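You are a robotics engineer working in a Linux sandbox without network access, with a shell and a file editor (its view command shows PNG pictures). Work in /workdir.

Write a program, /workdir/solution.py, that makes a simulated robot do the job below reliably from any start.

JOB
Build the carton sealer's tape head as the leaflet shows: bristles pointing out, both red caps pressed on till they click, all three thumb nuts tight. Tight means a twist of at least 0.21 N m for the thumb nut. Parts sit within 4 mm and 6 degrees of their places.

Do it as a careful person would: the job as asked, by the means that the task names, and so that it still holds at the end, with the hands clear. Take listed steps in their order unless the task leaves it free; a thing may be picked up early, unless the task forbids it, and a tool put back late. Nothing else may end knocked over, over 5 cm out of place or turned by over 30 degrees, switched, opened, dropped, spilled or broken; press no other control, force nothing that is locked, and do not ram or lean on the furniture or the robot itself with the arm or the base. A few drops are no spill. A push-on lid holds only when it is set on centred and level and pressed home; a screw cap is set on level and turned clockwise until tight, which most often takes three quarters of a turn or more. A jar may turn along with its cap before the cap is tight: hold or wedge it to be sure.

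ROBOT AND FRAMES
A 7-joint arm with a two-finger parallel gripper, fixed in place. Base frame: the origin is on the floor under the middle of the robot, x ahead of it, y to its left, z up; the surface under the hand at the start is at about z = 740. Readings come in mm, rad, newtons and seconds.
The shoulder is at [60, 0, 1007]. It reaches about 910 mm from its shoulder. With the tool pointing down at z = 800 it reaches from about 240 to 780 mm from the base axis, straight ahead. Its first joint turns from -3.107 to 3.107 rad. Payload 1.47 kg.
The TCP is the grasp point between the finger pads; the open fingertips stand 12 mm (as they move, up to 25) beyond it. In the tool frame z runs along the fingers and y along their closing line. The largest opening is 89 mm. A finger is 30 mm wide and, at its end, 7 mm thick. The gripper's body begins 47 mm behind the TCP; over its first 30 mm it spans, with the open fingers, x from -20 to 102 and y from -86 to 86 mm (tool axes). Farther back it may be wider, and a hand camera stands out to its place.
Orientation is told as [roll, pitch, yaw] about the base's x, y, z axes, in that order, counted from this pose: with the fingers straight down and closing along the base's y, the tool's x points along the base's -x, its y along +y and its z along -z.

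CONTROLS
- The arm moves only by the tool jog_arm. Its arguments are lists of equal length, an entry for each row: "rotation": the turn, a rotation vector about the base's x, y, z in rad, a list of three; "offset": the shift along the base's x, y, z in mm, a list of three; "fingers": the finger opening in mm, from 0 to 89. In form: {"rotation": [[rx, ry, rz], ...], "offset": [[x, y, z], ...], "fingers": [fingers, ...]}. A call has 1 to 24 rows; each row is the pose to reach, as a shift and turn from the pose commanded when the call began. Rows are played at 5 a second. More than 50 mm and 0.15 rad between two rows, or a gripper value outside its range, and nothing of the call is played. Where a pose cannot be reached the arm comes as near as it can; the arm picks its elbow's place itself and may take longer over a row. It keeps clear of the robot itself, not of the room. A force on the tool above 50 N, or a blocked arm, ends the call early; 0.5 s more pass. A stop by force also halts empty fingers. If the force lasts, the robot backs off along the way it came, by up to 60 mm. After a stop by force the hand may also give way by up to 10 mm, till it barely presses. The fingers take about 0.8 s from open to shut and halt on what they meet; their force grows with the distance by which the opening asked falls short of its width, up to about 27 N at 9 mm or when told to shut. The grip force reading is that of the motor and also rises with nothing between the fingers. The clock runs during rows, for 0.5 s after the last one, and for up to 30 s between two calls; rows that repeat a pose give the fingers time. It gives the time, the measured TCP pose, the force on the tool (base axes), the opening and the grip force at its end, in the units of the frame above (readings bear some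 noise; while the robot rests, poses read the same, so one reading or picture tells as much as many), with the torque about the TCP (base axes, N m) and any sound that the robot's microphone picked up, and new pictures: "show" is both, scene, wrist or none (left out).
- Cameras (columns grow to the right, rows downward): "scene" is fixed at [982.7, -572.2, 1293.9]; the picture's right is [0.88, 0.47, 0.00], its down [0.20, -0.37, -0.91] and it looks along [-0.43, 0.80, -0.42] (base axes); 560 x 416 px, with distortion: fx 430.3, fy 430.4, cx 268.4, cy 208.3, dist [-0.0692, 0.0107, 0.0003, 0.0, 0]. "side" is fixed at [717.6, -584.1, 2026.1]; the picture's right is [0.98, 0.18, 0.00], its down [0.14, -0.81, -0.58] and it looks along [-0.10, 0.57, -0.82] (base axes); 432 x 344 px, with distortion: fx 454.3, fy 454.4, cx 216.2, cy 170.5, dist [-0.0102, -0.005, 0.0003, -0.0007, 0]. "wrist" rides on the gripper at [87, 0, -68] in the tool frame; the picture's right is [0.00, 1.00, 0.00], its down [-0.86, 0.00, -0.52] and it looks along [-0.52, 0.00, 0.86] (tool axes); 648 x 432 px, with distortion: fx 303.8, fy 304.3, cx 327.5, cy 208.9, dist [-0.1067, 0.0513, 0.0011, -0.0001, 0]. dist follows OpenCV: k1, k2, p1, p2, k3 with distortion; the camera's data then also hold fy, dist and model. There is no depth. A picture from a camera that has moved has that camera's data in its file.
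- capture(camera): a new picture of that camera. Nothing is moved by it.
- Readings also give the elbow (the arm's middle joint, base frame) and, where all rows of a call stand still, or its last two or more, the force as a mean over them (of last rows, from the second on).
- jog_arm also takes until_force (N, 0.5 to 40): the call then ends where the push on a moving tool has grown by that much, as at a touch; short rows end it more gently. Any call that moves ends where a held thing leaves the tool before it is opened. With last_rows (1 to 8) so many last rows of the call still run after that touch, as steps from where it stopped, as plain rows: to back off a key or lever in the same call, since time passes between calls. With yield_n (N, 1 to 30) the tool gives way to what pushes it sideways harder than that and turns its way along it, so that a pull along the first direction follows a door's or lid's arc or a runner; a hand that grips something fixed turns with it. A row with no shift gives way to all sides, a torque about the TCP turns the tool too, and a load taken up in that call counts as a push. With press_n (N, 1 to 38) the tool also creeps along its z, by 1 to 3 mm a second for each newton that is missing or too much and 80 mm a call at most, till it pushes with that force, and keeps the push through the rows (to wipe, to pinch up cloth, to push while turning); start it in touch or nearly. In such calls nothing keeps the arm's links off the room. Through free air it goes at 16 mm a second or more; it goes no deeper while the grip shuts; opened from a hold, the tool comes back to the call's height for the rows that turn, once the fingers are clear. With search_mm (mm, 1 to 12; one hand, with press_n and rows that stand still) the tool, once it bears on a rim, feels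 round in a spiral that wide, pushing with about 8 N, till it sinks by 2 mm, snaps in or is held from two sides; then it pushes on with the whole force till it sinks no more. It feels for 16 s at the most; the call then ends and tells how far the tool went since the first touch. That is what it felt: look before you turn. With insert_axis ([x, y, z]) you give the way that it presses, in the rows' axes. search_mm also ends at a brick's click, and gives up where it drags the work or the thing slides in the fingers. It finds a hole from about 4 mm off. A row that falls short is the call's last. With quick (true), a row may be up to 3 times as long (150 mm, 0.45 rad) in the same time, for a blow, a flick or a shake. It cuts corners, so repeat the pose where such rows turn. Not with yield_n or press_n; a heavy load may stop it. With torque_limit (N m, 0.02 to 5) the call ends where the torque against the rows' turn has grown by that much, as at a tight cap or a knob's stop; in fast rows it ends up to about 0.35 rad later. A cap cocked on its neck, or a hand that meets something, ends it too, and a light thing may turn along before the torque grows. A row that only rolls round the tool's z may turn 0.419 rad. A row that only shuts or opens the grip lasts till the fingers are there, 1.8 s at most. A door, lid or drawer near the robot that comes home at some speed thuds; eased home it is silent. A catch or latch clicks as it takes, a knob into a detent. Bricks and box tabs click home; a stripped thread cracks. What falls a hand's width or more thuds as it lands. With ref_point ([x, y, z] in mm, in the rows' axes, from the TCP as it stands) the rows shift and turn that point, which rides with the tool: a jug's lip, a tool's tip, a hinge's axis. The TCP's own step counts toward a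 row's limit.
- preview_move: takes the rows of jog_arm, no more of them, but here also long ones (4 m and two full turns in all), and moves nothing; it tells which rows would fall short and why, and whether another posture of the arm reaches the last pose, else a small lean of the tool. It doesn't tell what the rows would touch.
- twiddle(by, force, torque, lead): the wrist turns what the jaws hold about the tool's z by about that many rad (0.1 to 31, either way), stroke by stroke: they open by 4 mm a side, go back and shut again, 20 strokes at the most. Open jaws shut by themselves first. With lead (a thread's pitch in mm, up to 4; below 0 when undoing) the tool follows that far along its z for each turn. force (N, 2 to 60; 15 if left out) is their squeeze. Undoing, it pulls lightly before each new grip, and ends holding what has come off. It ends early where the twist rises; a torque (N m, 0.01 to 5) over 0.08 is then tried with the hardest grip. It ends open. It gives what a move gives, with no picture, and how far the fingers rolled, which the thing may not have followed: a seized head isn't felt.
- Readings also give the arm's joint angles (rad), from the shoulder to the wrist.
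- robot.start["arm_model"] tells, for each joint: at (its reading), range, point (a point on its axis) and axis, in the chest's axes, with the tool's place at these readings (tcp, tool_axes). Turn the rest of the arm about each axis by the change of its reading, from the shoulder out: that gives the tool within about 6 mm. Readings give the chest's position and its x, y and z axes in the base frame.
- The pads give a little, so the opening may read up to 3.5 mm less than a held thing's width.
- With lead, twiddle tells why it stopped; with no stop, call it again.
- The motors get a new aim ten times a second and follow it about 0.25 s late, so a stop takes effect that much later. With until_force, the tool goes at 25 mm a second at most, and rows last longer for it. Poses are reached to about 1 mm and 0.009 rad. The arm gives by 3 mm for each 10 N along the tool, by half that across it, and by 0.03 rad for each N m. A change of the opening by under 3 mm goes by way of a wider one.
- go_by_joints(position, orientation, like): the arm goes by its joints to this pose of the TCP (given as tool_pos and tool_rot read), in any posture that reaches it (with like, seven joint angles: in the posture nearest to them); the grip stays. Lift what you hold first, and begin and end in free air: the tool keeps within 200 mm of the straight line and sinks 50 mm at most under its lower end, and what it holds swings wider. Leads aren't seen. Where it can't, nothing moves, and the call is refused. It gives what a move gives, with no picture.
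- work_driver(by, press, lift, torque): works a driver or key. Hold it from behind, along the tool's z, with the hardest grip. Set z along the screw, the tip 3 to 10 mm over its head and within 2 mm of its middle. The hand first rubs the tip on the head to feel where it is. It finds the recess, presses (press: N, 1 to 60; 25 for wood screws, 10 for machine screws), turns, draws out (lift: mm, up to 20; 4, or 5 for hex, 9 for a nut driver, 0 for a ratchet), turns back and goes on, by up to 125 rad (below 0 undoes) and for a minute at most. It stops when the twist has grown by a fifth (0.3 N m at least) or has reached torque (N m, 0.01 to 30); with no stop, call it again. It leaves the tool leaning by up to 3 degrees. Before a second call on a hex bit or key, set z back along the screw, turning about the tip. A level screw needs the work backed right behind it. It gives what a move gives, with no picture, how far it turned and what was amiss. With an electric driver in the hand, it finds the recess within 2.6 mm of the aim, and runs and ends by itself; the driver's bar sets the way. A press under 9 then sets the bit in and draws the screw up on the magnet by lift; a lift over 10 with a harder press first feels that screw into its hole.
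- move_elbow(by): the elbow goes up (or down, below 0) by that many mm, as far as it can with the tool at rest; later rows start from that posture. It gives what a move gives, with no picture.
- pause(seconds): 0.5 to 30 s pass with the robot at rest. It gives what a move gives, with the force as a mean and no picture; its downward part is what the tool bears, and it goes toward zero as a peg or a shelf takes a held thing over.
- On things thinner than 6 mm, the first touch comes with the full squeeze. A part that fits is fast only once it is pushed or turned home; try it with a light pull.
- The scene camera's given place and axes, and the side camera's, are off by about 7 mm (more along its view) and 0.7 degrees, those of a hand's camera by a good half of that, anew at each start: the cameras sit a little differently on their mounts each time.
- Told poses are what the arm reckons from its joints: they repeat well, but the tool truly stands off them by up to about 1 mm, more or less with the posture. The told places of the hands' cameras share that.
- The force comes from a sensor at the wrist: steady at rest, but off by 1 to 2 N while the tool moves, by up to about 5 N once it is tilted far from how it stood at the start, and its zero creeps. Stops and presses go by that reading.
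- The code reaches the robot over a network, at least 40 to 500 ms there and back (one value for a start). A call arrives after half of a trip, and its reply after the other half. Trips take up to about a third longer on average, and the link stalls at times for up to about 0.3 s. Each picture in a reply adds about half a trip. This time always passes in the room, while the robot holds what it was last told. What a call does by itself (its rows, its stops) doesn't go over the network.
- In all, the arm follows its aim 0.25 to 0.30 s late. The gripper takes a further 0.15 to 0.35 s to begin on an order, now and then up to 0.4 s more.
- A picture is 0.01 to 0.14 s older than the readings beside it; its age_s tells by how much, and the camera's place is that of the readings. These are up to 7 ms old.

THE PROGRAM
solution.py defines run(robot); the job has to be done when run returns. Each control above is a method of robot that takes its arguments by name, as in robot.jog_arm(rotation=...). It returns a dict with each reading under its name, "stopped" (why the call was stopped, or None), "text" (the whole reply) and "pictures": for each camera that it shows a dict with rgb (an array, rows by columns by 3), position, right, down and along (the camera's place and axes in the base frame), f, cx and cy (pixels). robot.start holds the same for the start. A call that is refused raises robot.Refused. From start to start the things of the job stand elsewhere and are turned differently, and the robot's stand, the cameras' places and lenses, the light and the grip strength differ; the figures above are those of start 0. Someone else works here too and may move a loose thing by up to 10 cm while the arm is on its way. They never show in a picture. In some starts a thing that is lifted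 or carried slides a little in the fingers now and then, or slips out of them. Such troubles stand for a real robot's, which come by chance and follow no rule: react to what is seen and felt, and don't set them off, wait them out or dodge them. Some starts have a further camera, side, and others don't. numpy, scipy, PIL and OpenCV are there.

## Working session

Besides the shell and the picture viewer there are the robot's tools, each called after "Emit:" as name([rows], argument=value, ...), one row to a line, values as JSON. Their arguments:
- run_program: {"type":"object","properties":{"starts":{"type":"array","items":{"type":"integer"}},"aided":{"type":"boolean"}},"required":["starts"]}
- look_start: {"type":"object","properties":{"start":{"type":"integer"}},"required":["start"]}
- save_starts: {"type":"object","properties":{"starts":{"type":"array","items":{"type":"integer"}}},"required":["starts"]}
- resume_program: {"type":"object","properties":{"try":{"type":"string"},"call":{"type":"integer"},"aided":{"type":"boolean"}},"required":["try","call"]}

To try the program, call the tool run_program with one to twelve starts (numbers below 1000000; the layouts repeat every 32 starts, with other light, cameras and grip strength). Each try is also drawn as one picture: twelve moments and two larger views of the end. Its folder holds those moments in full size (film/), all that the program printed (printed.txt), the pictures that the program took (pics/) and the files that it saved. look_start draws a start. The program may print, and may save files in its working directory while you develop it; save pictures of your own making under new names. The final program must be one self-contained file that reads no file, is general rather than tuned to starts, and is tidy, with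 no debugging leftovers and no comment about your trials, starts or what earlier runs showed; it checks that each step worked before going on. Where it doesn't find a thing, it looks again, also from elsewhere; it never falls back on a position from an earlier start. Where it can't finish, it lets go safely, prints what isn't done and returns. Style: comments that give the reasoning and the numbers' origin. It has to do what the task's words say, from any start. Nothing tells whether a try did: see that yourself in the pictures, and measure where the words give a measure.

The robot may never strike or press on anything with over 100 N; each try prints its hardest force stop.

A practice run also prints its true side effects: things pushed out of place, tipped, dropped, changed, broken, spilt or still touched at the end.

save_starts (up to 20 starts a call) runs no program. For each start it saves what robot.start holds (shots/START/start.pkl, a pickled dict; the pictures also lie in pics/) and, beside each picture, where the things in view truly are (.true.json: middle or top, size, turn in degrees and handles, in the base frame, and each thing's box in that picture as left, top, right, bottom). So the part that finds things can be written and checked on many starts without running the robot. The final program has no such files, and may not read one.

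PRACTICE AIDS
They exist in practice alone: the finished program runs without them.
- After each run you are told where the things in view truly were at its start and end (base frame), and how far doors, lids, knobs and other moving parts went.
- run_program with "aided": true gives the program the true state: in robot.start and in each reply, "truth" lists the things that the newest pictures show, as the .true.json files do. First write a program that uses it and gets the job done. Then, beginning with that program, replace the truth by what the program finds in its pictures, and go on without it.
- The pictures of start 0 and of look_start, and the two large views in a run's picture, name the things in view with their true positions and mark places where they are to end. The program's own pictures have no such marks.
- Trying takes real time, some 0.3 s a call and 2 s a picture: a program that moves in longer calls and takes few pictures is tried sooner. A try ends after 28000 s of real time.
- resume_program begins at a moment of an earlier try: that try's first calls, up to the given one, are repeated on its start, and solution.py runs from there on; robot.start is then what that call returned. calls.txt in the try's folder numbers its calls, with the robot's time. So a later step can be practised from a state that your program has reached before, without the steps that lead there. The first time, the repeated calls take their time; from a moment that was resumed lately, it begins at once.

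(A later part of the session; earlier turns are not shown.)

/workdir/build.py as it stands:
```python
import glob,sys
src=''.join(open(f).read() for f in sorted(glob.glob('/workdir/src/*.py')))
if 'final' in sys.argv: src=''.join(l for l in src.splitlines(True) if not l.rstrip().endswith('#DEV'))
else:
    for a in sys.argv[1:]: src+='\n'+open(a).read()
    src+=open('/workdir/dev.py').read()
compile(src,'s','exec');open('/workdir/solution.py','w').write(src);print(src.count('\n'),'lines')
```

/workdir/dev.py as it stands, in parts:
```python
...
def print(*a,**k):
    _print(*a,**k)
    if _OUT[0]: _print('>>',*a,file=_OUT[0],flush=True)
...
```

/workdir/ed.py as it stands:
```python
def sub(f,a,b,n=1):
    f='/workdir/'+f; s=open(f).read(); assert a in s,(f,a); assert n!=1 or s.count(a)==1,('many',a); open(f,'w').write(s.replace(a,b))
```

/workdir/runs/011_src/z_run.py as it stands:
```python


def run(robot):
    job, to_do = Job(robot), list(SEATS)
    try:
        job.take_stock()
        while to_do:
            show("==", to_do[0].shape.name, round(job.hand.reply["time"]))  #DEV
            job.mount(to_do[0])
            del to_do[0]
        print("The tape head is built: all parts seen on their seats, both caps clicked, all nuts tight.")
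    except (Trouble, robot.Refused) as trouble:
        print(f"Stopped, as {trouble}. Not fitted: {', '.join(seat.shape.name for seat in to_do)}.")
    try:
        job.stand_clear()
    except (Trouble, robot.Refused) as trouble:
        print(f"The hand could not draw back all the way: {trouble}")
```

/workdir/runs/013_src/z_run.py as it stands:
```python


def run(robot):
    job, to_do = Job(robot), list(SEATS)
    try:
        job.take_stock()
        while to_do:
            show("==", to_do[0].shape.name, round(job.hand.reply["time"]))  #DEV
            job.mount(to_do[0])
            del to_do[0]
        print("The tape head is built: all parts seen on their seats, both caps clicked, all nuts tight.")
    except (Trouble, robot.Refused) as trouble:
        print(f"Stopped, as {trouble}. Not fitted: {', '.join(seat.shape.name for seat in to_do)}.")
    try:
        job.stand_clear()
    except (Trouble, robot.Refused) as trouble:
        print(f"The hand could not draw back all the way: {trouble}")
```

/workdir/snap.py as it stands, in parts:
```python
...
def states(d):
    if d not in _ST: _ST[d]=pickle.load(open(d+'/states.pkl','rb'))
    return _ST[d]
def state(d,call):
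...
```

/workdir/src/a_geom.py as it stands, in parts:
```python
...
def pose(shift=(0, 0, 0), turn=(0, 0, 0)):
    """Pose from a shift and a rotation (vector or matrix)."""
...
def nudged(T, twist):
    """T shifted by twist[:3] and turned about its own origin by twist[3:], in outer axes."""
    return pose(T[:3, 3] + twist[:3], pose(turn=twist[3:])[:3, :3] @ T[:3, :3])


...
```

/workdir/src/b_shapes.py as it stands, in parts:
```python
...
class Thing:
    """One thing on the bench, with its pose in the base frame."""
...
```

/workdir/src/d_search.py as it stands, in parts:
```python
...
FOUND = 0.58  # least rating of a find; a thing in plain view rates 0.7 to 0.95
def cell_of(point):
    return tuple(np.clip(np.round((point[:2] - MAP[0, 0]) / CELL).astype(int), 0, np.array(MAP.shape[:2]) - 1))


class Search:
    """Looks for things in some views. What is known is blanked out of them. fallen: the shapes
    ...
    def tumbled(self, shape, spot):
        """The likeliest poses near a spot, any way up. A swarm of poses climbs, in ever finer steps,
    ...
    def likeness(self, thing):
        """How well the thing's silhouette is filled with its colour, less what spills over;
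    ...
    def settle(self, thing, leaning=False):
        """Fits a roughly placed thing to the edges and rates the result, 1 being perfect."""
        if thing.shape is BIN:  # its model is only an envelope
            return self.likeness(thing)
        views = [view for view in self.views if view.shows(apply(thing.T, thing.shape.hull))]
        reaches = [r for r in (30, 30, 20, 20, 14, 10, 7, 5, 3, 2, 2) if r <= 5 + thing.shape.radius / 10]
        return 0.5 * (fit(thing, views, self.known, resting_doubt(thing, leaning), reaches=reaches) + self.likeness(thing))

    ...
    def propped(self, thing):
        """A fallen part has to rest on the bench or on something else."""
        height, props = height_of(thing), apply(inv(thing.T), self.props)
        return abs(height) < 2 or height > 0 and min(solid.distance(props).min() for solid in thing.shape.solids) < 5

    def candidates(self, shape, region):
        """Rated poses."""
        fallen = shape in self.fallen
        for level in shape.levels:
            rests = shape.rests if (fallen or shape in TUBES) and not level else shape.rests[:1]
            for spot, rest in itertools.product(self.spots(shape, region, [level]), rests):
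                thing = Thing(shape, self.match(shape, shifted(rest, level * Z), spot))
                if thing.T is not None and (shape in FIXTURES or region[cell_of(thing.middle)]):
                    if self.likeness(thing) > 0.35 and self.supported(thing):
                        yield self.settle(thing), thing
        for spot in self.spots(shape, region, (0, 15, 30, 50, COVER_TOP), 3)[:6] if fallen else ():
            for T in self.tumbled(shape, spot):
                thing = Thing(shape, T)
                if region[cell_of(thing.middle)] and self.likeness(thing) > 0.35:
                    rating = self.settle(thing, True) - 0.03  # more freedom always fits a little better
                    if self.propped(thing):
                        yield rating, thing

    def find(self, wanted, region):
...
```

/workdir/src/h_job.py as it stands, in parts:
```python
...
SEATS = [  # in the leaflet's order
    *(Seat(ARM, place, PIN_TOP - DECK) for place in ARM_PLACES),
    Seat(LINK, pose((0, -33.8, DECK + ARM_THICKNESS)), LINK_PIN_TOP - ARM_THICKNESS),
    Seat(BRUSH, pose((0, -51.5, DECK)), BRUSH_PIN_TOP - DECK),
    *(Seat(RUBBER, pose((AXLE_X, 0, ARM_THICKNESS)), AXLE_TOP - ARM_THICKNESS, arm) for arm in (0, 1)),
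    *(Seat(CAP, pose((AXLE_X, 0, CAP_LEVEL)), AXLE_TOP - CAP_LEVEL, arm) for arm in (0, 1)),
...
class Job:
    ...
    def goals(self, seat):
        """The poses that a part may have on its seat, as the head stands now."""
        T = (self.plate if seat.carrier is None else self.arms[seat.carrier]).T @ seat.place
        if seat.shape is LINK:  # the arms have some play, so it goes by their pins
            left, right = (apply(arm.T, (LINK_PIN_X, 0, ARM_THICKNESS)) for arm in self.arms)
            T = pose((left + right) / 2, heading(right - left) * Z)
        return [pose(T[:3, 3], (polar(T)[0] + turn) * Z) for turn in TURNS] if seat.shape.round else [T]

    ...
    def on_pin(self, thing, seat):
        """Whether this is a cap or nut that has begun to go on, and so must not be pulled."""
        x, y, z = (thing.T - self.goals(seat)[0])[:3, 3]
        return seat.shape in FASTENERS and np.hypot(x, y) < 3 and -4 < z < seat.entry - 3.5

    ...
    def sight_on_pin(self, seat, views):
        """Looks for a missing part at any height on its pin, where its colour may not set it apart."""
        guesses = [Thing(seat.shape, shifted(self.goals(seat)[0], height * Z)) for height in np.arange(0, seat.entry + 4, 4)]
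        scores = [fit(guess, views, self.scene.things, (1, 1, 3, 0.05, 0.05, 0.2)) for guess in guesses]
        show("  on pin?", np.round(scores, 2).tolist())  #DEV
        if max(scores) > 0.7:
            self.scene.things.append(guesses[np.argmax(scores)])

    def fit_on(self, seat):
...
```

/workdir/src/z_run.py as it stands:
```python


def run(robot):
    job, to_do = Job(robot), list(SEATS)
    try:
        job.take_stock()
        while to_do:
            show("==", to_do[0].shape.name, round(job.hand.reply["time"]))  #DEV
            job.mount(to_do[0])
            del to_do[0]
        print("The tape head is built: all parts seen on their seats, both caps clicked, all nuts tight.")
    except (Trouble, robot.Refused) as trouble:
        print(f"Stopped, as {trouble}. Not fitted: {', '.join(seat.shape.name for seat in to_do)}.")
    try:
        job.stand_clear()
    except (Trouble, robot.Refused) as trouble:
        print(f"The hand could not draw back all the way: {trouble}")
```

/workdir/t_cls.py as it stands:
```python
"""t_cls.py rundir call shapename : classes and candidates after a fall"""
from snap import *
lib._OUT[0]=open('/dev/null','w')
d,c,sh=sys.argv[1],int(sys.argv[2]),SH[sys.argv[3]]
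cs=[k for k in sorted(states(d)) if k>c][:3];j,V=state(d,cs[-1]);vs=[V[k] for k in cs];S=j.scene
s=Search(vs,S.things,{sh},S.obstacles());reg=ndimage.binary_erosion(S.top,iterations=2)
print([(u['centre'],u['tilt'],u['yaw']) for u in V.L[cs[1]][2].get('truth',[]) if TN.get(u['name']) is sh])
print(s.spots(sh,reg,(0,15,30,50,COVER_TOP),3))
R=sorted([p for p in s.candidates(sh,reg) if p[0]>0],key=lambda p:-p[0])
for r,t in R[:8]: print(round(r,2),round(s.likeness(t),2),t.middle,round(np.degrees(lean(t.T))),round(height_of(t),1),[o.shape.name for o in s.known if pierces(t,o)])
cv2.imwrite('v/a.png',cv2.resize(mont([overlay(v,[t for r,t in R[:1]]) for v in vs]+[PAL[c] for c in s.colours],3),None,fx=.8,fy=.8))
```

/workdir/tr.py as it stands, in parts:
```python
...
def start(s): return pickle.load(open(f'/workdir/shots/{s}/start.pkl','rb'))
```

```bash
cd /workdir && export OMP_NUM_THREADS=1 OPENBLAS_NUM_THREADS=1; time python3 t_drop.py runs/013_start{6,7,10,11,9} runs/011_start{5,14} | cut -c1-260
```

```text
013_start6 56 ['swing arm'] 23s swing arm 0.88 lean 6 h 0.8 err (0.7, 6) |  k0 SEAT t10/5 (0, 0, 48) w22 a-1 d12.0 plan 7s
013_start6 108 ['tape brush'] 50s tape brush 0.92 lean 100 h 0.3 err (0.8, 80) |  k2 lean90 t38/13 (-26, 0, 46) w14 a-0 d12.0 |  k0 lean0 t25/65 (26, 0, 46) w14 a3 d12.0 |  k0 SEAT t0/0 (0, 0, 50) w44 a0 d10.0 plan 34s
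013_start7 43 ['swing arm'] 21s swing arm 0.85 lean 92 h 7.9 err (1.4, 91) |  k0 lean0 t12/80 (0, 0, 48) w22 a4 d8.7 |  k0 SEAT t0/0 (0, 0, 48) w22 a0 d12.0 plan 6s
013_start7 76 ['swing arm'] 22s swing arm 0.85 lean 67 h -1.0 err (0.9, 67) tape brush 0.86 lean 0 h -0.0 err (0.8, 0) |  k1 lean0 t2/70 (0, 0, 48) w22 a12 d12.0 |  k0 SEAT t0/0 (0, 0, 48) w22 a0 d12.0 plan 9s
013_start7 135 ['swing arm'] 15s swing arm 0.87 lean 42 h -0.8 err (2.0, 42) tape brush 0.83 lean 0 h -0.0 err (1.0, 1) |  k0 SEAT t25/17 (0, 0, 48) w22 a-3 d12.0 plan 0s
013_start10 44 ['swing arm'] 19s swing arm 0.85 lean 101 h 0.1 err (1.4, 100) |  k0 lean0 t25/76 (0, 0, 48) w22 a8 d10.0 |  k0 SEAT t0/0 (0, 0, 48) w22 a0 d12.0 plan 4s
013_start11 58 ['swing arm'] 16s swing arm 0.73 lean 49 h 6.9 err (1.6, 53) |  k0 SEAT t35/14 (0, 0, 48) w22 a-5 d12.0 plan 0s
013_start9 43 ['swing arm'] 18s swing arm 0.87 lean 21 h 8.7 err (1.3, 21) |  k0 SEAT t19/5 (0, 0, 48) w22 a1 d12.0 plan 5s
013_start9 82 ['swing arm'] 24s swing arm 0.89 lean 0 h 8.1 err (2.0, 0) |  k0 SEAT t0/0 (0, 0, 48) w22 a0 d12.0 plan 10s
013_start9 114 ['link bar'] 11s link bar 0.87 lean 0 h 16.0 err (0.7, 0) |  k0 SEAT t0/0 (-67, 0, 3.4) w16 a-0 d2.4 plan 1s
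013_start9 148 ['tape brush'] 32s tape brush 0.93 lean 90 h -0.9 err (0.9, 90) |  k1 lean0 t43/65 (-26, 0, 46) w14 a-8 d12.0 |  k0 SEAT t0/0 (0, 0, 50) w44 a-0 d10.0 plan 17s
013_start9 209 ['orange roller'] 18s orange roller 0.99 lean 0 h 9.0 err (0.9, 0) |  k0 SEAT t0/0 (0, 0, 38) w36 a-0 d12.0 plan 9s
013_start9 241 ['red cap'] 9s red cap 0.95 lean 0 h 8.9 err (0.9, 0) |  k0 SEAT t0/0 (0, 0, 8) w18 a-0 d5.0 plan 3s
013_start9 273 ['red cap'] 9s red cap 0.92 lean 0 h 0.0 err (1.4, 0) |  k0 SEAT t0/0 (0, 0, 8) w18 a-0 d5.0 plan 1s
013_start9 305 ['white roller'] 20s white roller 0.94 lean 90 h -0.0 err (1.1, 90) | white roller k0 SEAT t0/0 (0, 0, 42) w22 a-0 d12.0 plan 10s
013_start9 337 ['white roller'] 49s white roller 0.92 lean 84 h 15.5 err (1.7, 94) |  k1 lean90 t13/0 (0, 0, np.float64(26.725)) w53 a12 d6.0 |  k0 lean0 t25/65 (0, 0, 42) w22 a8 d7.7 |  k0 SEAT t0/0 (0, 0, 42) w22 a0 d12.0 plan 37s
011_start5 50 ['swing arm'] 19s swing arm 0.86 lean 0 h 7.6 err None |  k0 SEAT t0/0 (0, 0, 48) w22 a-0 d12.0 plan 4s
011_start5 65 ['swing arm'] 19s swing arm 0.88 lean 0 h 8.0 err None |  k0 SEAT t5/5 (0, 0, 48) w22 a-1 d12.0 plan 4s
011_start14 306 ['thumb nut'] 10s thumb nut 0.89 lean 180 h -0.3 err None | thumb nut k0 SEAT t0/0 (0, 0, 10) w29 a0 d3.5 plan 2s
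real	6m49.172s
user	6m45.800s
sys	0m0.927s
```

```bash
cd /workdir && export OMP_NUM_THREADS=1 OPENBLAS_NUM_THREADS=1; cat > /tmp/e7.py <<'E'
import sys; sys.path.insert(0,'/workdir')
from ed import sub
D,S,H,G,J='src/d_search.py','src/e_scene.py','src/f_hand.py','src/g_plan.py','src/h_job.py'
sub(D,'''            for T in self.tumbled(shape, spot):
                thing = Thing(shape, T)
                if region[cell_of(thing.middle)] and self.likeness(thing) > 0.35:
                    rating = self.settle(thing, True) - 0.03  # more freedom always fits a little better
                    if self.propped(thing):
                        yield rating, thing
''','''            things = [Thing(shape, T) for T in self.tumbled(shape, spot)]
            rated = [(self.settle(t, True), t) for t in things if region[cell_of(t.middle)] and self.likeness(t) > 0.35]
            rated = [pair for pair in rated if pair[0] > 0.5]
            # The edges may have caught on their neighbours, so the best pose is shaken and fitted again.
            for twist in np.vstack([np.eye(6), -np.eye(6)]) * np.repeat([3, 5 / shape.radius], 3) if rated else ():
                best = max(rated, key=lambda pair: pair[0])[1].T @ pose(shape.middle)
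                thing = Thing(shape, nudged(best, twist) @ pose(-shape.middle))
                rated.append((self.settle(thing, True), thing))
            yield from ((rating - 0.03, t) for rating, t in rated if self.propped(t))  # more freedom always fits a little better
''')
E
python3 /tmp/e7.py; cat /tmp/snap.log | tail -2; time python3 t_drop.py runs/013_start11 runs/013_start15 | cut -c1-260
```

```text
013_start11 58 ['swing arm'] 22s swing arm 0.85 lean 53 h 8.6 err (1.5, 53) |  k0 SEAT t35/18 (0, 0, 48) w22 a-5 d12.0 plan 0s
013_start15 58 ['swing arm'] 28s swing arm 0.90 lean 0 h 8.1 err (1.7, 0) |  k0 SEAT t12/12 (0, 0, 48) w22 a2 d12.0 plan 4s
013_start15 125 ['orange roller'] 27s orange roller 0.96 lean 0 h 9.0 err (0.7, 0) |  k0 SEAT t0/0 (0, 0, 38) w36 a0 d12.0 plan 12s
013_start15 158 ['orange roller'] 27s orange roller 0.91 lean 90 h -0.0 err (2.1, 90) |  k0 lean0 t25/65 (0, 0, 38) w36 a8 d12.0 |  k0 SEAT t0/0 (0, 0, 38) w36 a0 d12.0 plan 13s
013_start15 205 ['red cap'] 10s red cap 0.94 lean 0 h 0.0 err (1.2, 0) |  k0 SEAT t0/0 (0, 0, 8) w18 a-0 d5.0 plan 2s
013_start15 240 ['red cap'] 0s
013_start15 482 ['red cap', 'white roller'] 13s white roller 0.95 lean 90 h 0.0 err (0.8, 90) FAIL plan 0s
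013_start15 561 ['red cap', 'black spacer'] 11s black spacer 0.84 lean 90 h -0.0 err (0.9, 90) FAIL plan 0s
013_start15 578 ['red cap', 'black spacer'] 11s black spacer 0.83 lean 90 h -0.0 err (0.8, 90) FAIL plan 0s
013_start15 611 ['red cap', 'black spacer'] 45s black spacer 0.77 lean 90 h 0.0 err (0.5, 90) |  k1 lean90 t12/0 (0, 0, np.float64(30.725)) w61 a-8 d3.0 |  k0 SEAT t62/28 (0, 0, 51) w18 a-11 d8.2 plan 32s
013_start15 651 ['red cap', 'black spacer'] 25s black spacer 0.85 lean 91 h -1.5 err (1.4, 90) |  k0 lean0 t25/66 (0, 0, 51) w18 a8 d5.5 |  k0 SEAT t0/0 (0, 0, 51) w18 a0 d11.0 plan 13s
013_start15 682 ['red cap', 'black spacer'] 29s black spacer 0.82 lean 90 h -0.8 err (1.5, 90) |  k0 lean0 t25/65 (0, 0, 51) w18 a8 d5.3 |  k0 SEAT t0/0 (0, 0, 51) w18 a0 d11.0 plan 19s
real	4m10.668s
user	4m8.778s
sys	0m0.608s
```

```bash
cd /workdir && export OMP_NUM_THREADS=1 OPENBLAS_NUM_THREADS=1; cat > t_onpin.py <<'E'
from snap import *
import re
lib._OUT[0]=None
for d in sys.argv[1:]:
    log=open(d+'/log.txt').read();ks=sorted(states(d))
    for m in re.finditer(r'(\d+) TROUBLE.*\n>>.*left the tool',log):
        c=int(m.group(1));cs=[k for k in ks if k>c][:3]
        if len(cs)<3: continue
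        j,V=state(d,cs[-1]);seat=SEATS[log[:m.start()].count(' == ')-1];n=len(j.scene.things);print(d[5:],c,seat.shape.name,end='',flush=True)
        j.sight_on_pin(seat,[V[k] for k in cs])
        if len(j.scene.things)>n: print('   FOUND',(j.scene.things[-1].T-j.goals(seat)[0])[:3,3],j.on_pin(j.scene.things[-1],seat))
E
python3 t_onpin.py runs/013_start{15,9,6} runs/011_start14 | cut -c1-170; grep -B1 -A3 "SOUND" runs/011_start1/log.txt | head -20
```

```text
013_start15 58 swing arm  0   on pin? [0.28, 0.32, 0.3, 0.25, 0.29, 0.26, 0.25, 0.24, 0.24, 0.25, 0.22, 0.25, 0.25, 0.24, 0.26, 0.28, 0.25]
013_start15 125 orange roller  0   on pin? [0.24, 0.24, 0.21, 0.2, 0.23, 0.23, 0.3, 0.28, 0.25, 0.28, 0.29, 0.26, 0.3, 0.29, 0.27, 0.25, 0.22]
013_start15 158 orange roller  0   on pin? [0.19, 0.17, 0.22, 0.25, 0.21, 0.23, 0.18, 0.24, 0.23, 0.17, 0.2, 0.16, 0.22, 0.16, 0.14, 0.17, 0.16]
013_start15 205 red cap  0   on pin? [0.31, 0.36, 0.29, 0.24]
013_start15 240 red cap  0   on pin? [0.65, 0.82, 0.54, 0.57]
   FOUND [-0.15  1.26  2.41] True
013_start15 482 white roller  0   on pin? [0.34, 0.32, 0.3, 0.26, 0.25, 0.21, 0.23, 0.22, 0.23, 0.24, 0.29, 0.26, 0.29, 0.3, 0.28]
013_start15 561 black spacer  0   on pin? [0.43, 0.41, 0.38, 0.35, 0.35, 0.32, 0.29, 0.27, 0.27, 0.26, 0.26, 0.24, 0.27, 0.3, 0.3, 0.27, 0.22, 0.25, 0.25, 0.27, 0.22, 0.2
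013_start15 578 black spacer  0   on pin? [0.41, 0.36, 0.38, 0.33, 0.29, 0.24, 0.23, 0.23, 0.22, 0.2, 0.21, 0.19, 0.17, 0.2, 0.17, 0.17, 0.15, 0.17, 0.19, 0.16, 0.16, 0.1
013_start15 611 black spacer  0   on pin? [0.29, 0.24, 0.22, 0.18, 0.15, 0.17, 0.15, 0.11, 0.13, 0.18, 0.18, 0.18, 0.16, 0.14, 0.17, 0.2, 0.23, 0.19, 0.18, 0.19, 0.21, 0.
013_start15 651 black spacer  0   on pin? [0.37, 0.41, 0.38, 0.41, 0.38, 0.42, 0.38, 0.38, 0.37, 0.32, 0.36, 0.37, 0.31, 0.37, 0.37, 0.33, 0.36, 0.41, 0.38, 0.31, 0.38, 0
013_start15 682 black spacer  0   on pin? [0.33, 0.35, 0.38, 0.34, 0.36, 0.34, 0.32, 0.31, 0.27, 0.28, 0.29, 0.27, 0.27, 0.3, 0.34, 0.3, 0.31, 0.3, 0.29, 0.26, 0.28, 0.25
013_start15 728 cover plate  0   on pin? [0.19, 0.16, 0.18, 0.2, 0.21, 0.19]
013_start9 43 swing arm  0   on pin? [0.27, 0.24, 0.23, 0.24, 0.19, 0.2, 0.19, 0.17, 0.18, 0.2, 0.2, 0.21, 0.19, 0.19, 0.18, 0.18, 0.17]
013_start9 82 swing arm  0   on pin? [0.26, 0.28, 0.27, 0.28, 0.26, 0.27, 0.26, 0.24, 0.26, 0.27, 0.25, 0.25, 0.25, 0.22, 0.23, 0.24, 0.27]
013_start9 114 link bar  0   on pin? [0.28, 0.24, 0.23, 0.26, 0.26]
013_start9 148 tape brush  0   on pin? [0.33, 0.31, 0.3, 0.34, 0.27, 0.3, 0.31, 0.31, 0.28]
013_start9 209 orange roller  0   on pin? [0.22, 0.23, 0.22, 0.2, 0.23, 0.22, 0.2, 0.19, 0.19, 0.19, 0.17, 0.16, 0.21, 0.23, 0.29, 0.26, 0.28]
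013_start9 241 red cap  0   on pin? [0.82, 0.8, 0.58, 0.46]
   FOUND [-0.92  0.8  -2.41] True
013_start9 273 red cap  0   on pin? [0.56, 0.57, 0.26, 0.31]
013_start9 305 white roller  0   on pin? [0.33, 0.31, 0.32, 0.31, 0.29, 0.31, 0.3, 0.26, 0.28, 0.33, 0.31, 0.29, 0.29, 0.27, 0.28]
013_start9 337 white roller  0   on pin? [0.29, 0.31, 0.33, 0.26, 0.28, 0.22, 0.19, 0.23, 0.22, 0.24, 0.23, 0.25, 0.23, 0.22, 0.21]
013_start6 56 swing arm  0   on pin? [0.26, 0.29, 0.27, 0.24, 0.25, 0.22, 0.23, 0.23, 0.24, 0.24, 0.22, 0.21, 0.22, 0.25, 0.23, 0.26, 0.25]
013_start6 108 tape brush  0   on pin? [0.21, 0.27, 0.24, 0.22, 0.27, 0.28, 0.33, 0.31, 0.28]
011_start14 306 thumb nut  0   on pin? [0.2, 0.23, 0.17, 0.16, 0.16]
145 entry True -5.00 [0.8 0.1 0]
146 SOUND heard snap
146 down -0.22 [-0.8 -1.2 3.9] 
149   plate 0.94 [0.1 -0.4 0.1 -0 0 -0]
149   arm 0.90 [0.0 -0.0 0.0 -1 -0 2]
--
173 entry True -5.00 [0.7 0.2 0.1]
174 SOUND heard snap
174 down 0.45 [0.9 0.2 0.6] stopped in row 6: the force on the tool 
177   plate 0.93 [0.2 0.1 -0.2 1 0 -1]
177   arm 0.88 [-0.2 0.1 -0.0 1 1 -1]
```

```bash
cd /workdir && export OMP_NUM_THREADS=1 OPENBLAS_NUM_THREADS=1; cat > /tmp/e8.py <<'E'
import sys; sys.path.insert(0,'/workdir')
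from ed import sub
D,S,H,G,J='src/d_search.py','src/e_scene.py','src/f_hand.py','src/g_plan.py','src/h_job.py'
sub(J,'''        if max(scores) > 0.7:
            self.scene.things.append(guesses[np.argmax(scores)])
''','''        best = guesses[np.argmax(scores)]
        if max(scores) > 0.7 and Search(views).likeness(best) > 0.25:  # it rates 0.5 amid its own colour
            self.scene.things.append(best)
''')
E
python3 /tmp/e8.py; python3 t_onpin.py runs/013_start{15,9} | grep -B1 FOUND | cut -c1-100;  time python3 t_drop.py runs/013_start15:728;  python3 t_cls.py runs/013_start15 728 "cover plate"
```

```text
013_start15 240 red cap  0   on pin? [0.65, 0.82, 0.54, 0.57]
   FOUND [-0.15  1.26  2.41] True
013_start15 728 ['cover plate', 'red cap'] 19s cover plate 0.94 lean 20 h -1.1 err (1.4, 20) FAIL plan 0s
[([536.0, -288.0, 797.0], 20, -45.0)]
[array([ 528., -272.]), array([ 628., -324.]), array([ 464., -180.]), array([532., -28.]), array([ 312., -404.]), array([ 312., -232.]), array([ 416., -284.]), array([ 496., -380.]), array([ 328., -120.]), array([ 580., -172.]), array([ 704., -108.]), array([400.,  32.])]
0.94 0.95 [ 535.99 -287.09  795.9 ] 20 -1.1 []
0.94 0.95 [ 535.99 -287.09  795.9 ] 20 -1.1 []
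0.94 0.95 [ 535.99 -287.09  795.9 ] 20 -1.1 []
0.94 0.95 [ 535.99 -287.09  795.9 ] 20 -1.1 []
0.94 0.95 [ 535.99 -287.09  795.9 ] 20 -1.1 []
0.94 0.95 [ 535.99 -287.09  795.9 ] 20 -1.1 []
0.94 0.95 [ 535.99 -287.09  795.9 ] 20 -1.1 []
0.94 0.95 [ 535.99 -287.09  795.9 ] 20 -1.1 []
real	0m20.085s
user	0m20.007s
sys	0m0.184s
```

```bash
cd /workdir && export OMP_NUM_THREADS=1 OPENBLAS_NUM_THREADS=1; python3 - <<'E'
from ed import sub
sub('src/z_run.py','print("The tape head is built: all parts seen on their seats, both caps clicked, all nuts tight.")','print("The tape head is built: every part was seen on its seat, the caps are pressed on and the nuts are tight.")')
E
python3 build.py && cp -r src runs/014_src; cat > undef.py <<'E'
import ast,builtins,sys,re
src=open('solution.py').read();t=ast.parse(src);defs=set(dir(builtins));uses={}
for n in ast.walk(t):
    if isinstance(n,ast.Name):
        if isinstance(n.ctx,ast.Store): defs.add(n.id)
        else: uses[n.id]=uses.get(n.id,0)+1
    elif isinstance(n,(ast.FunctionDef,ast.ClassDef)): defs.add(n.name)
    elif isinstance(n,ast.arg): defs.add(n.arg)
    elif isinstance(n,ast.alias): defs.add((n.asname or n.name).split('.')[0])
    elif isinstance(n,ast.ExceptHandler) and n.name: defs.add(n.name)
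    elif isinstance(n,ast.Attribute) and isinstance(n.ctx,ast.Load): uses['.'+n.attr]=1
print('undefined',[u for u in uses if u[0]!='.' and u not in defs]);print('unused',[d for d in defs-set(dir(builtins)) if d not in uses and '.'+d not in uses])
print('attrs unused',{n.attr for n in ast.walk(t) if isinstance(n,ast.Attribute) and isinstance(n.ctx,ast.Store) and '.'+n.attr not in uses})
print('long',sum(len(l)>120 for l in src.split('\n')),'lines',src.count('\n'))
E
python3 undef.py
```

```text
1914 lines
undefined []
unused ['_', '__getattr__', 'wrap']
attrs unused {'_dev', 'rated'}
long 45 lines 1914
```

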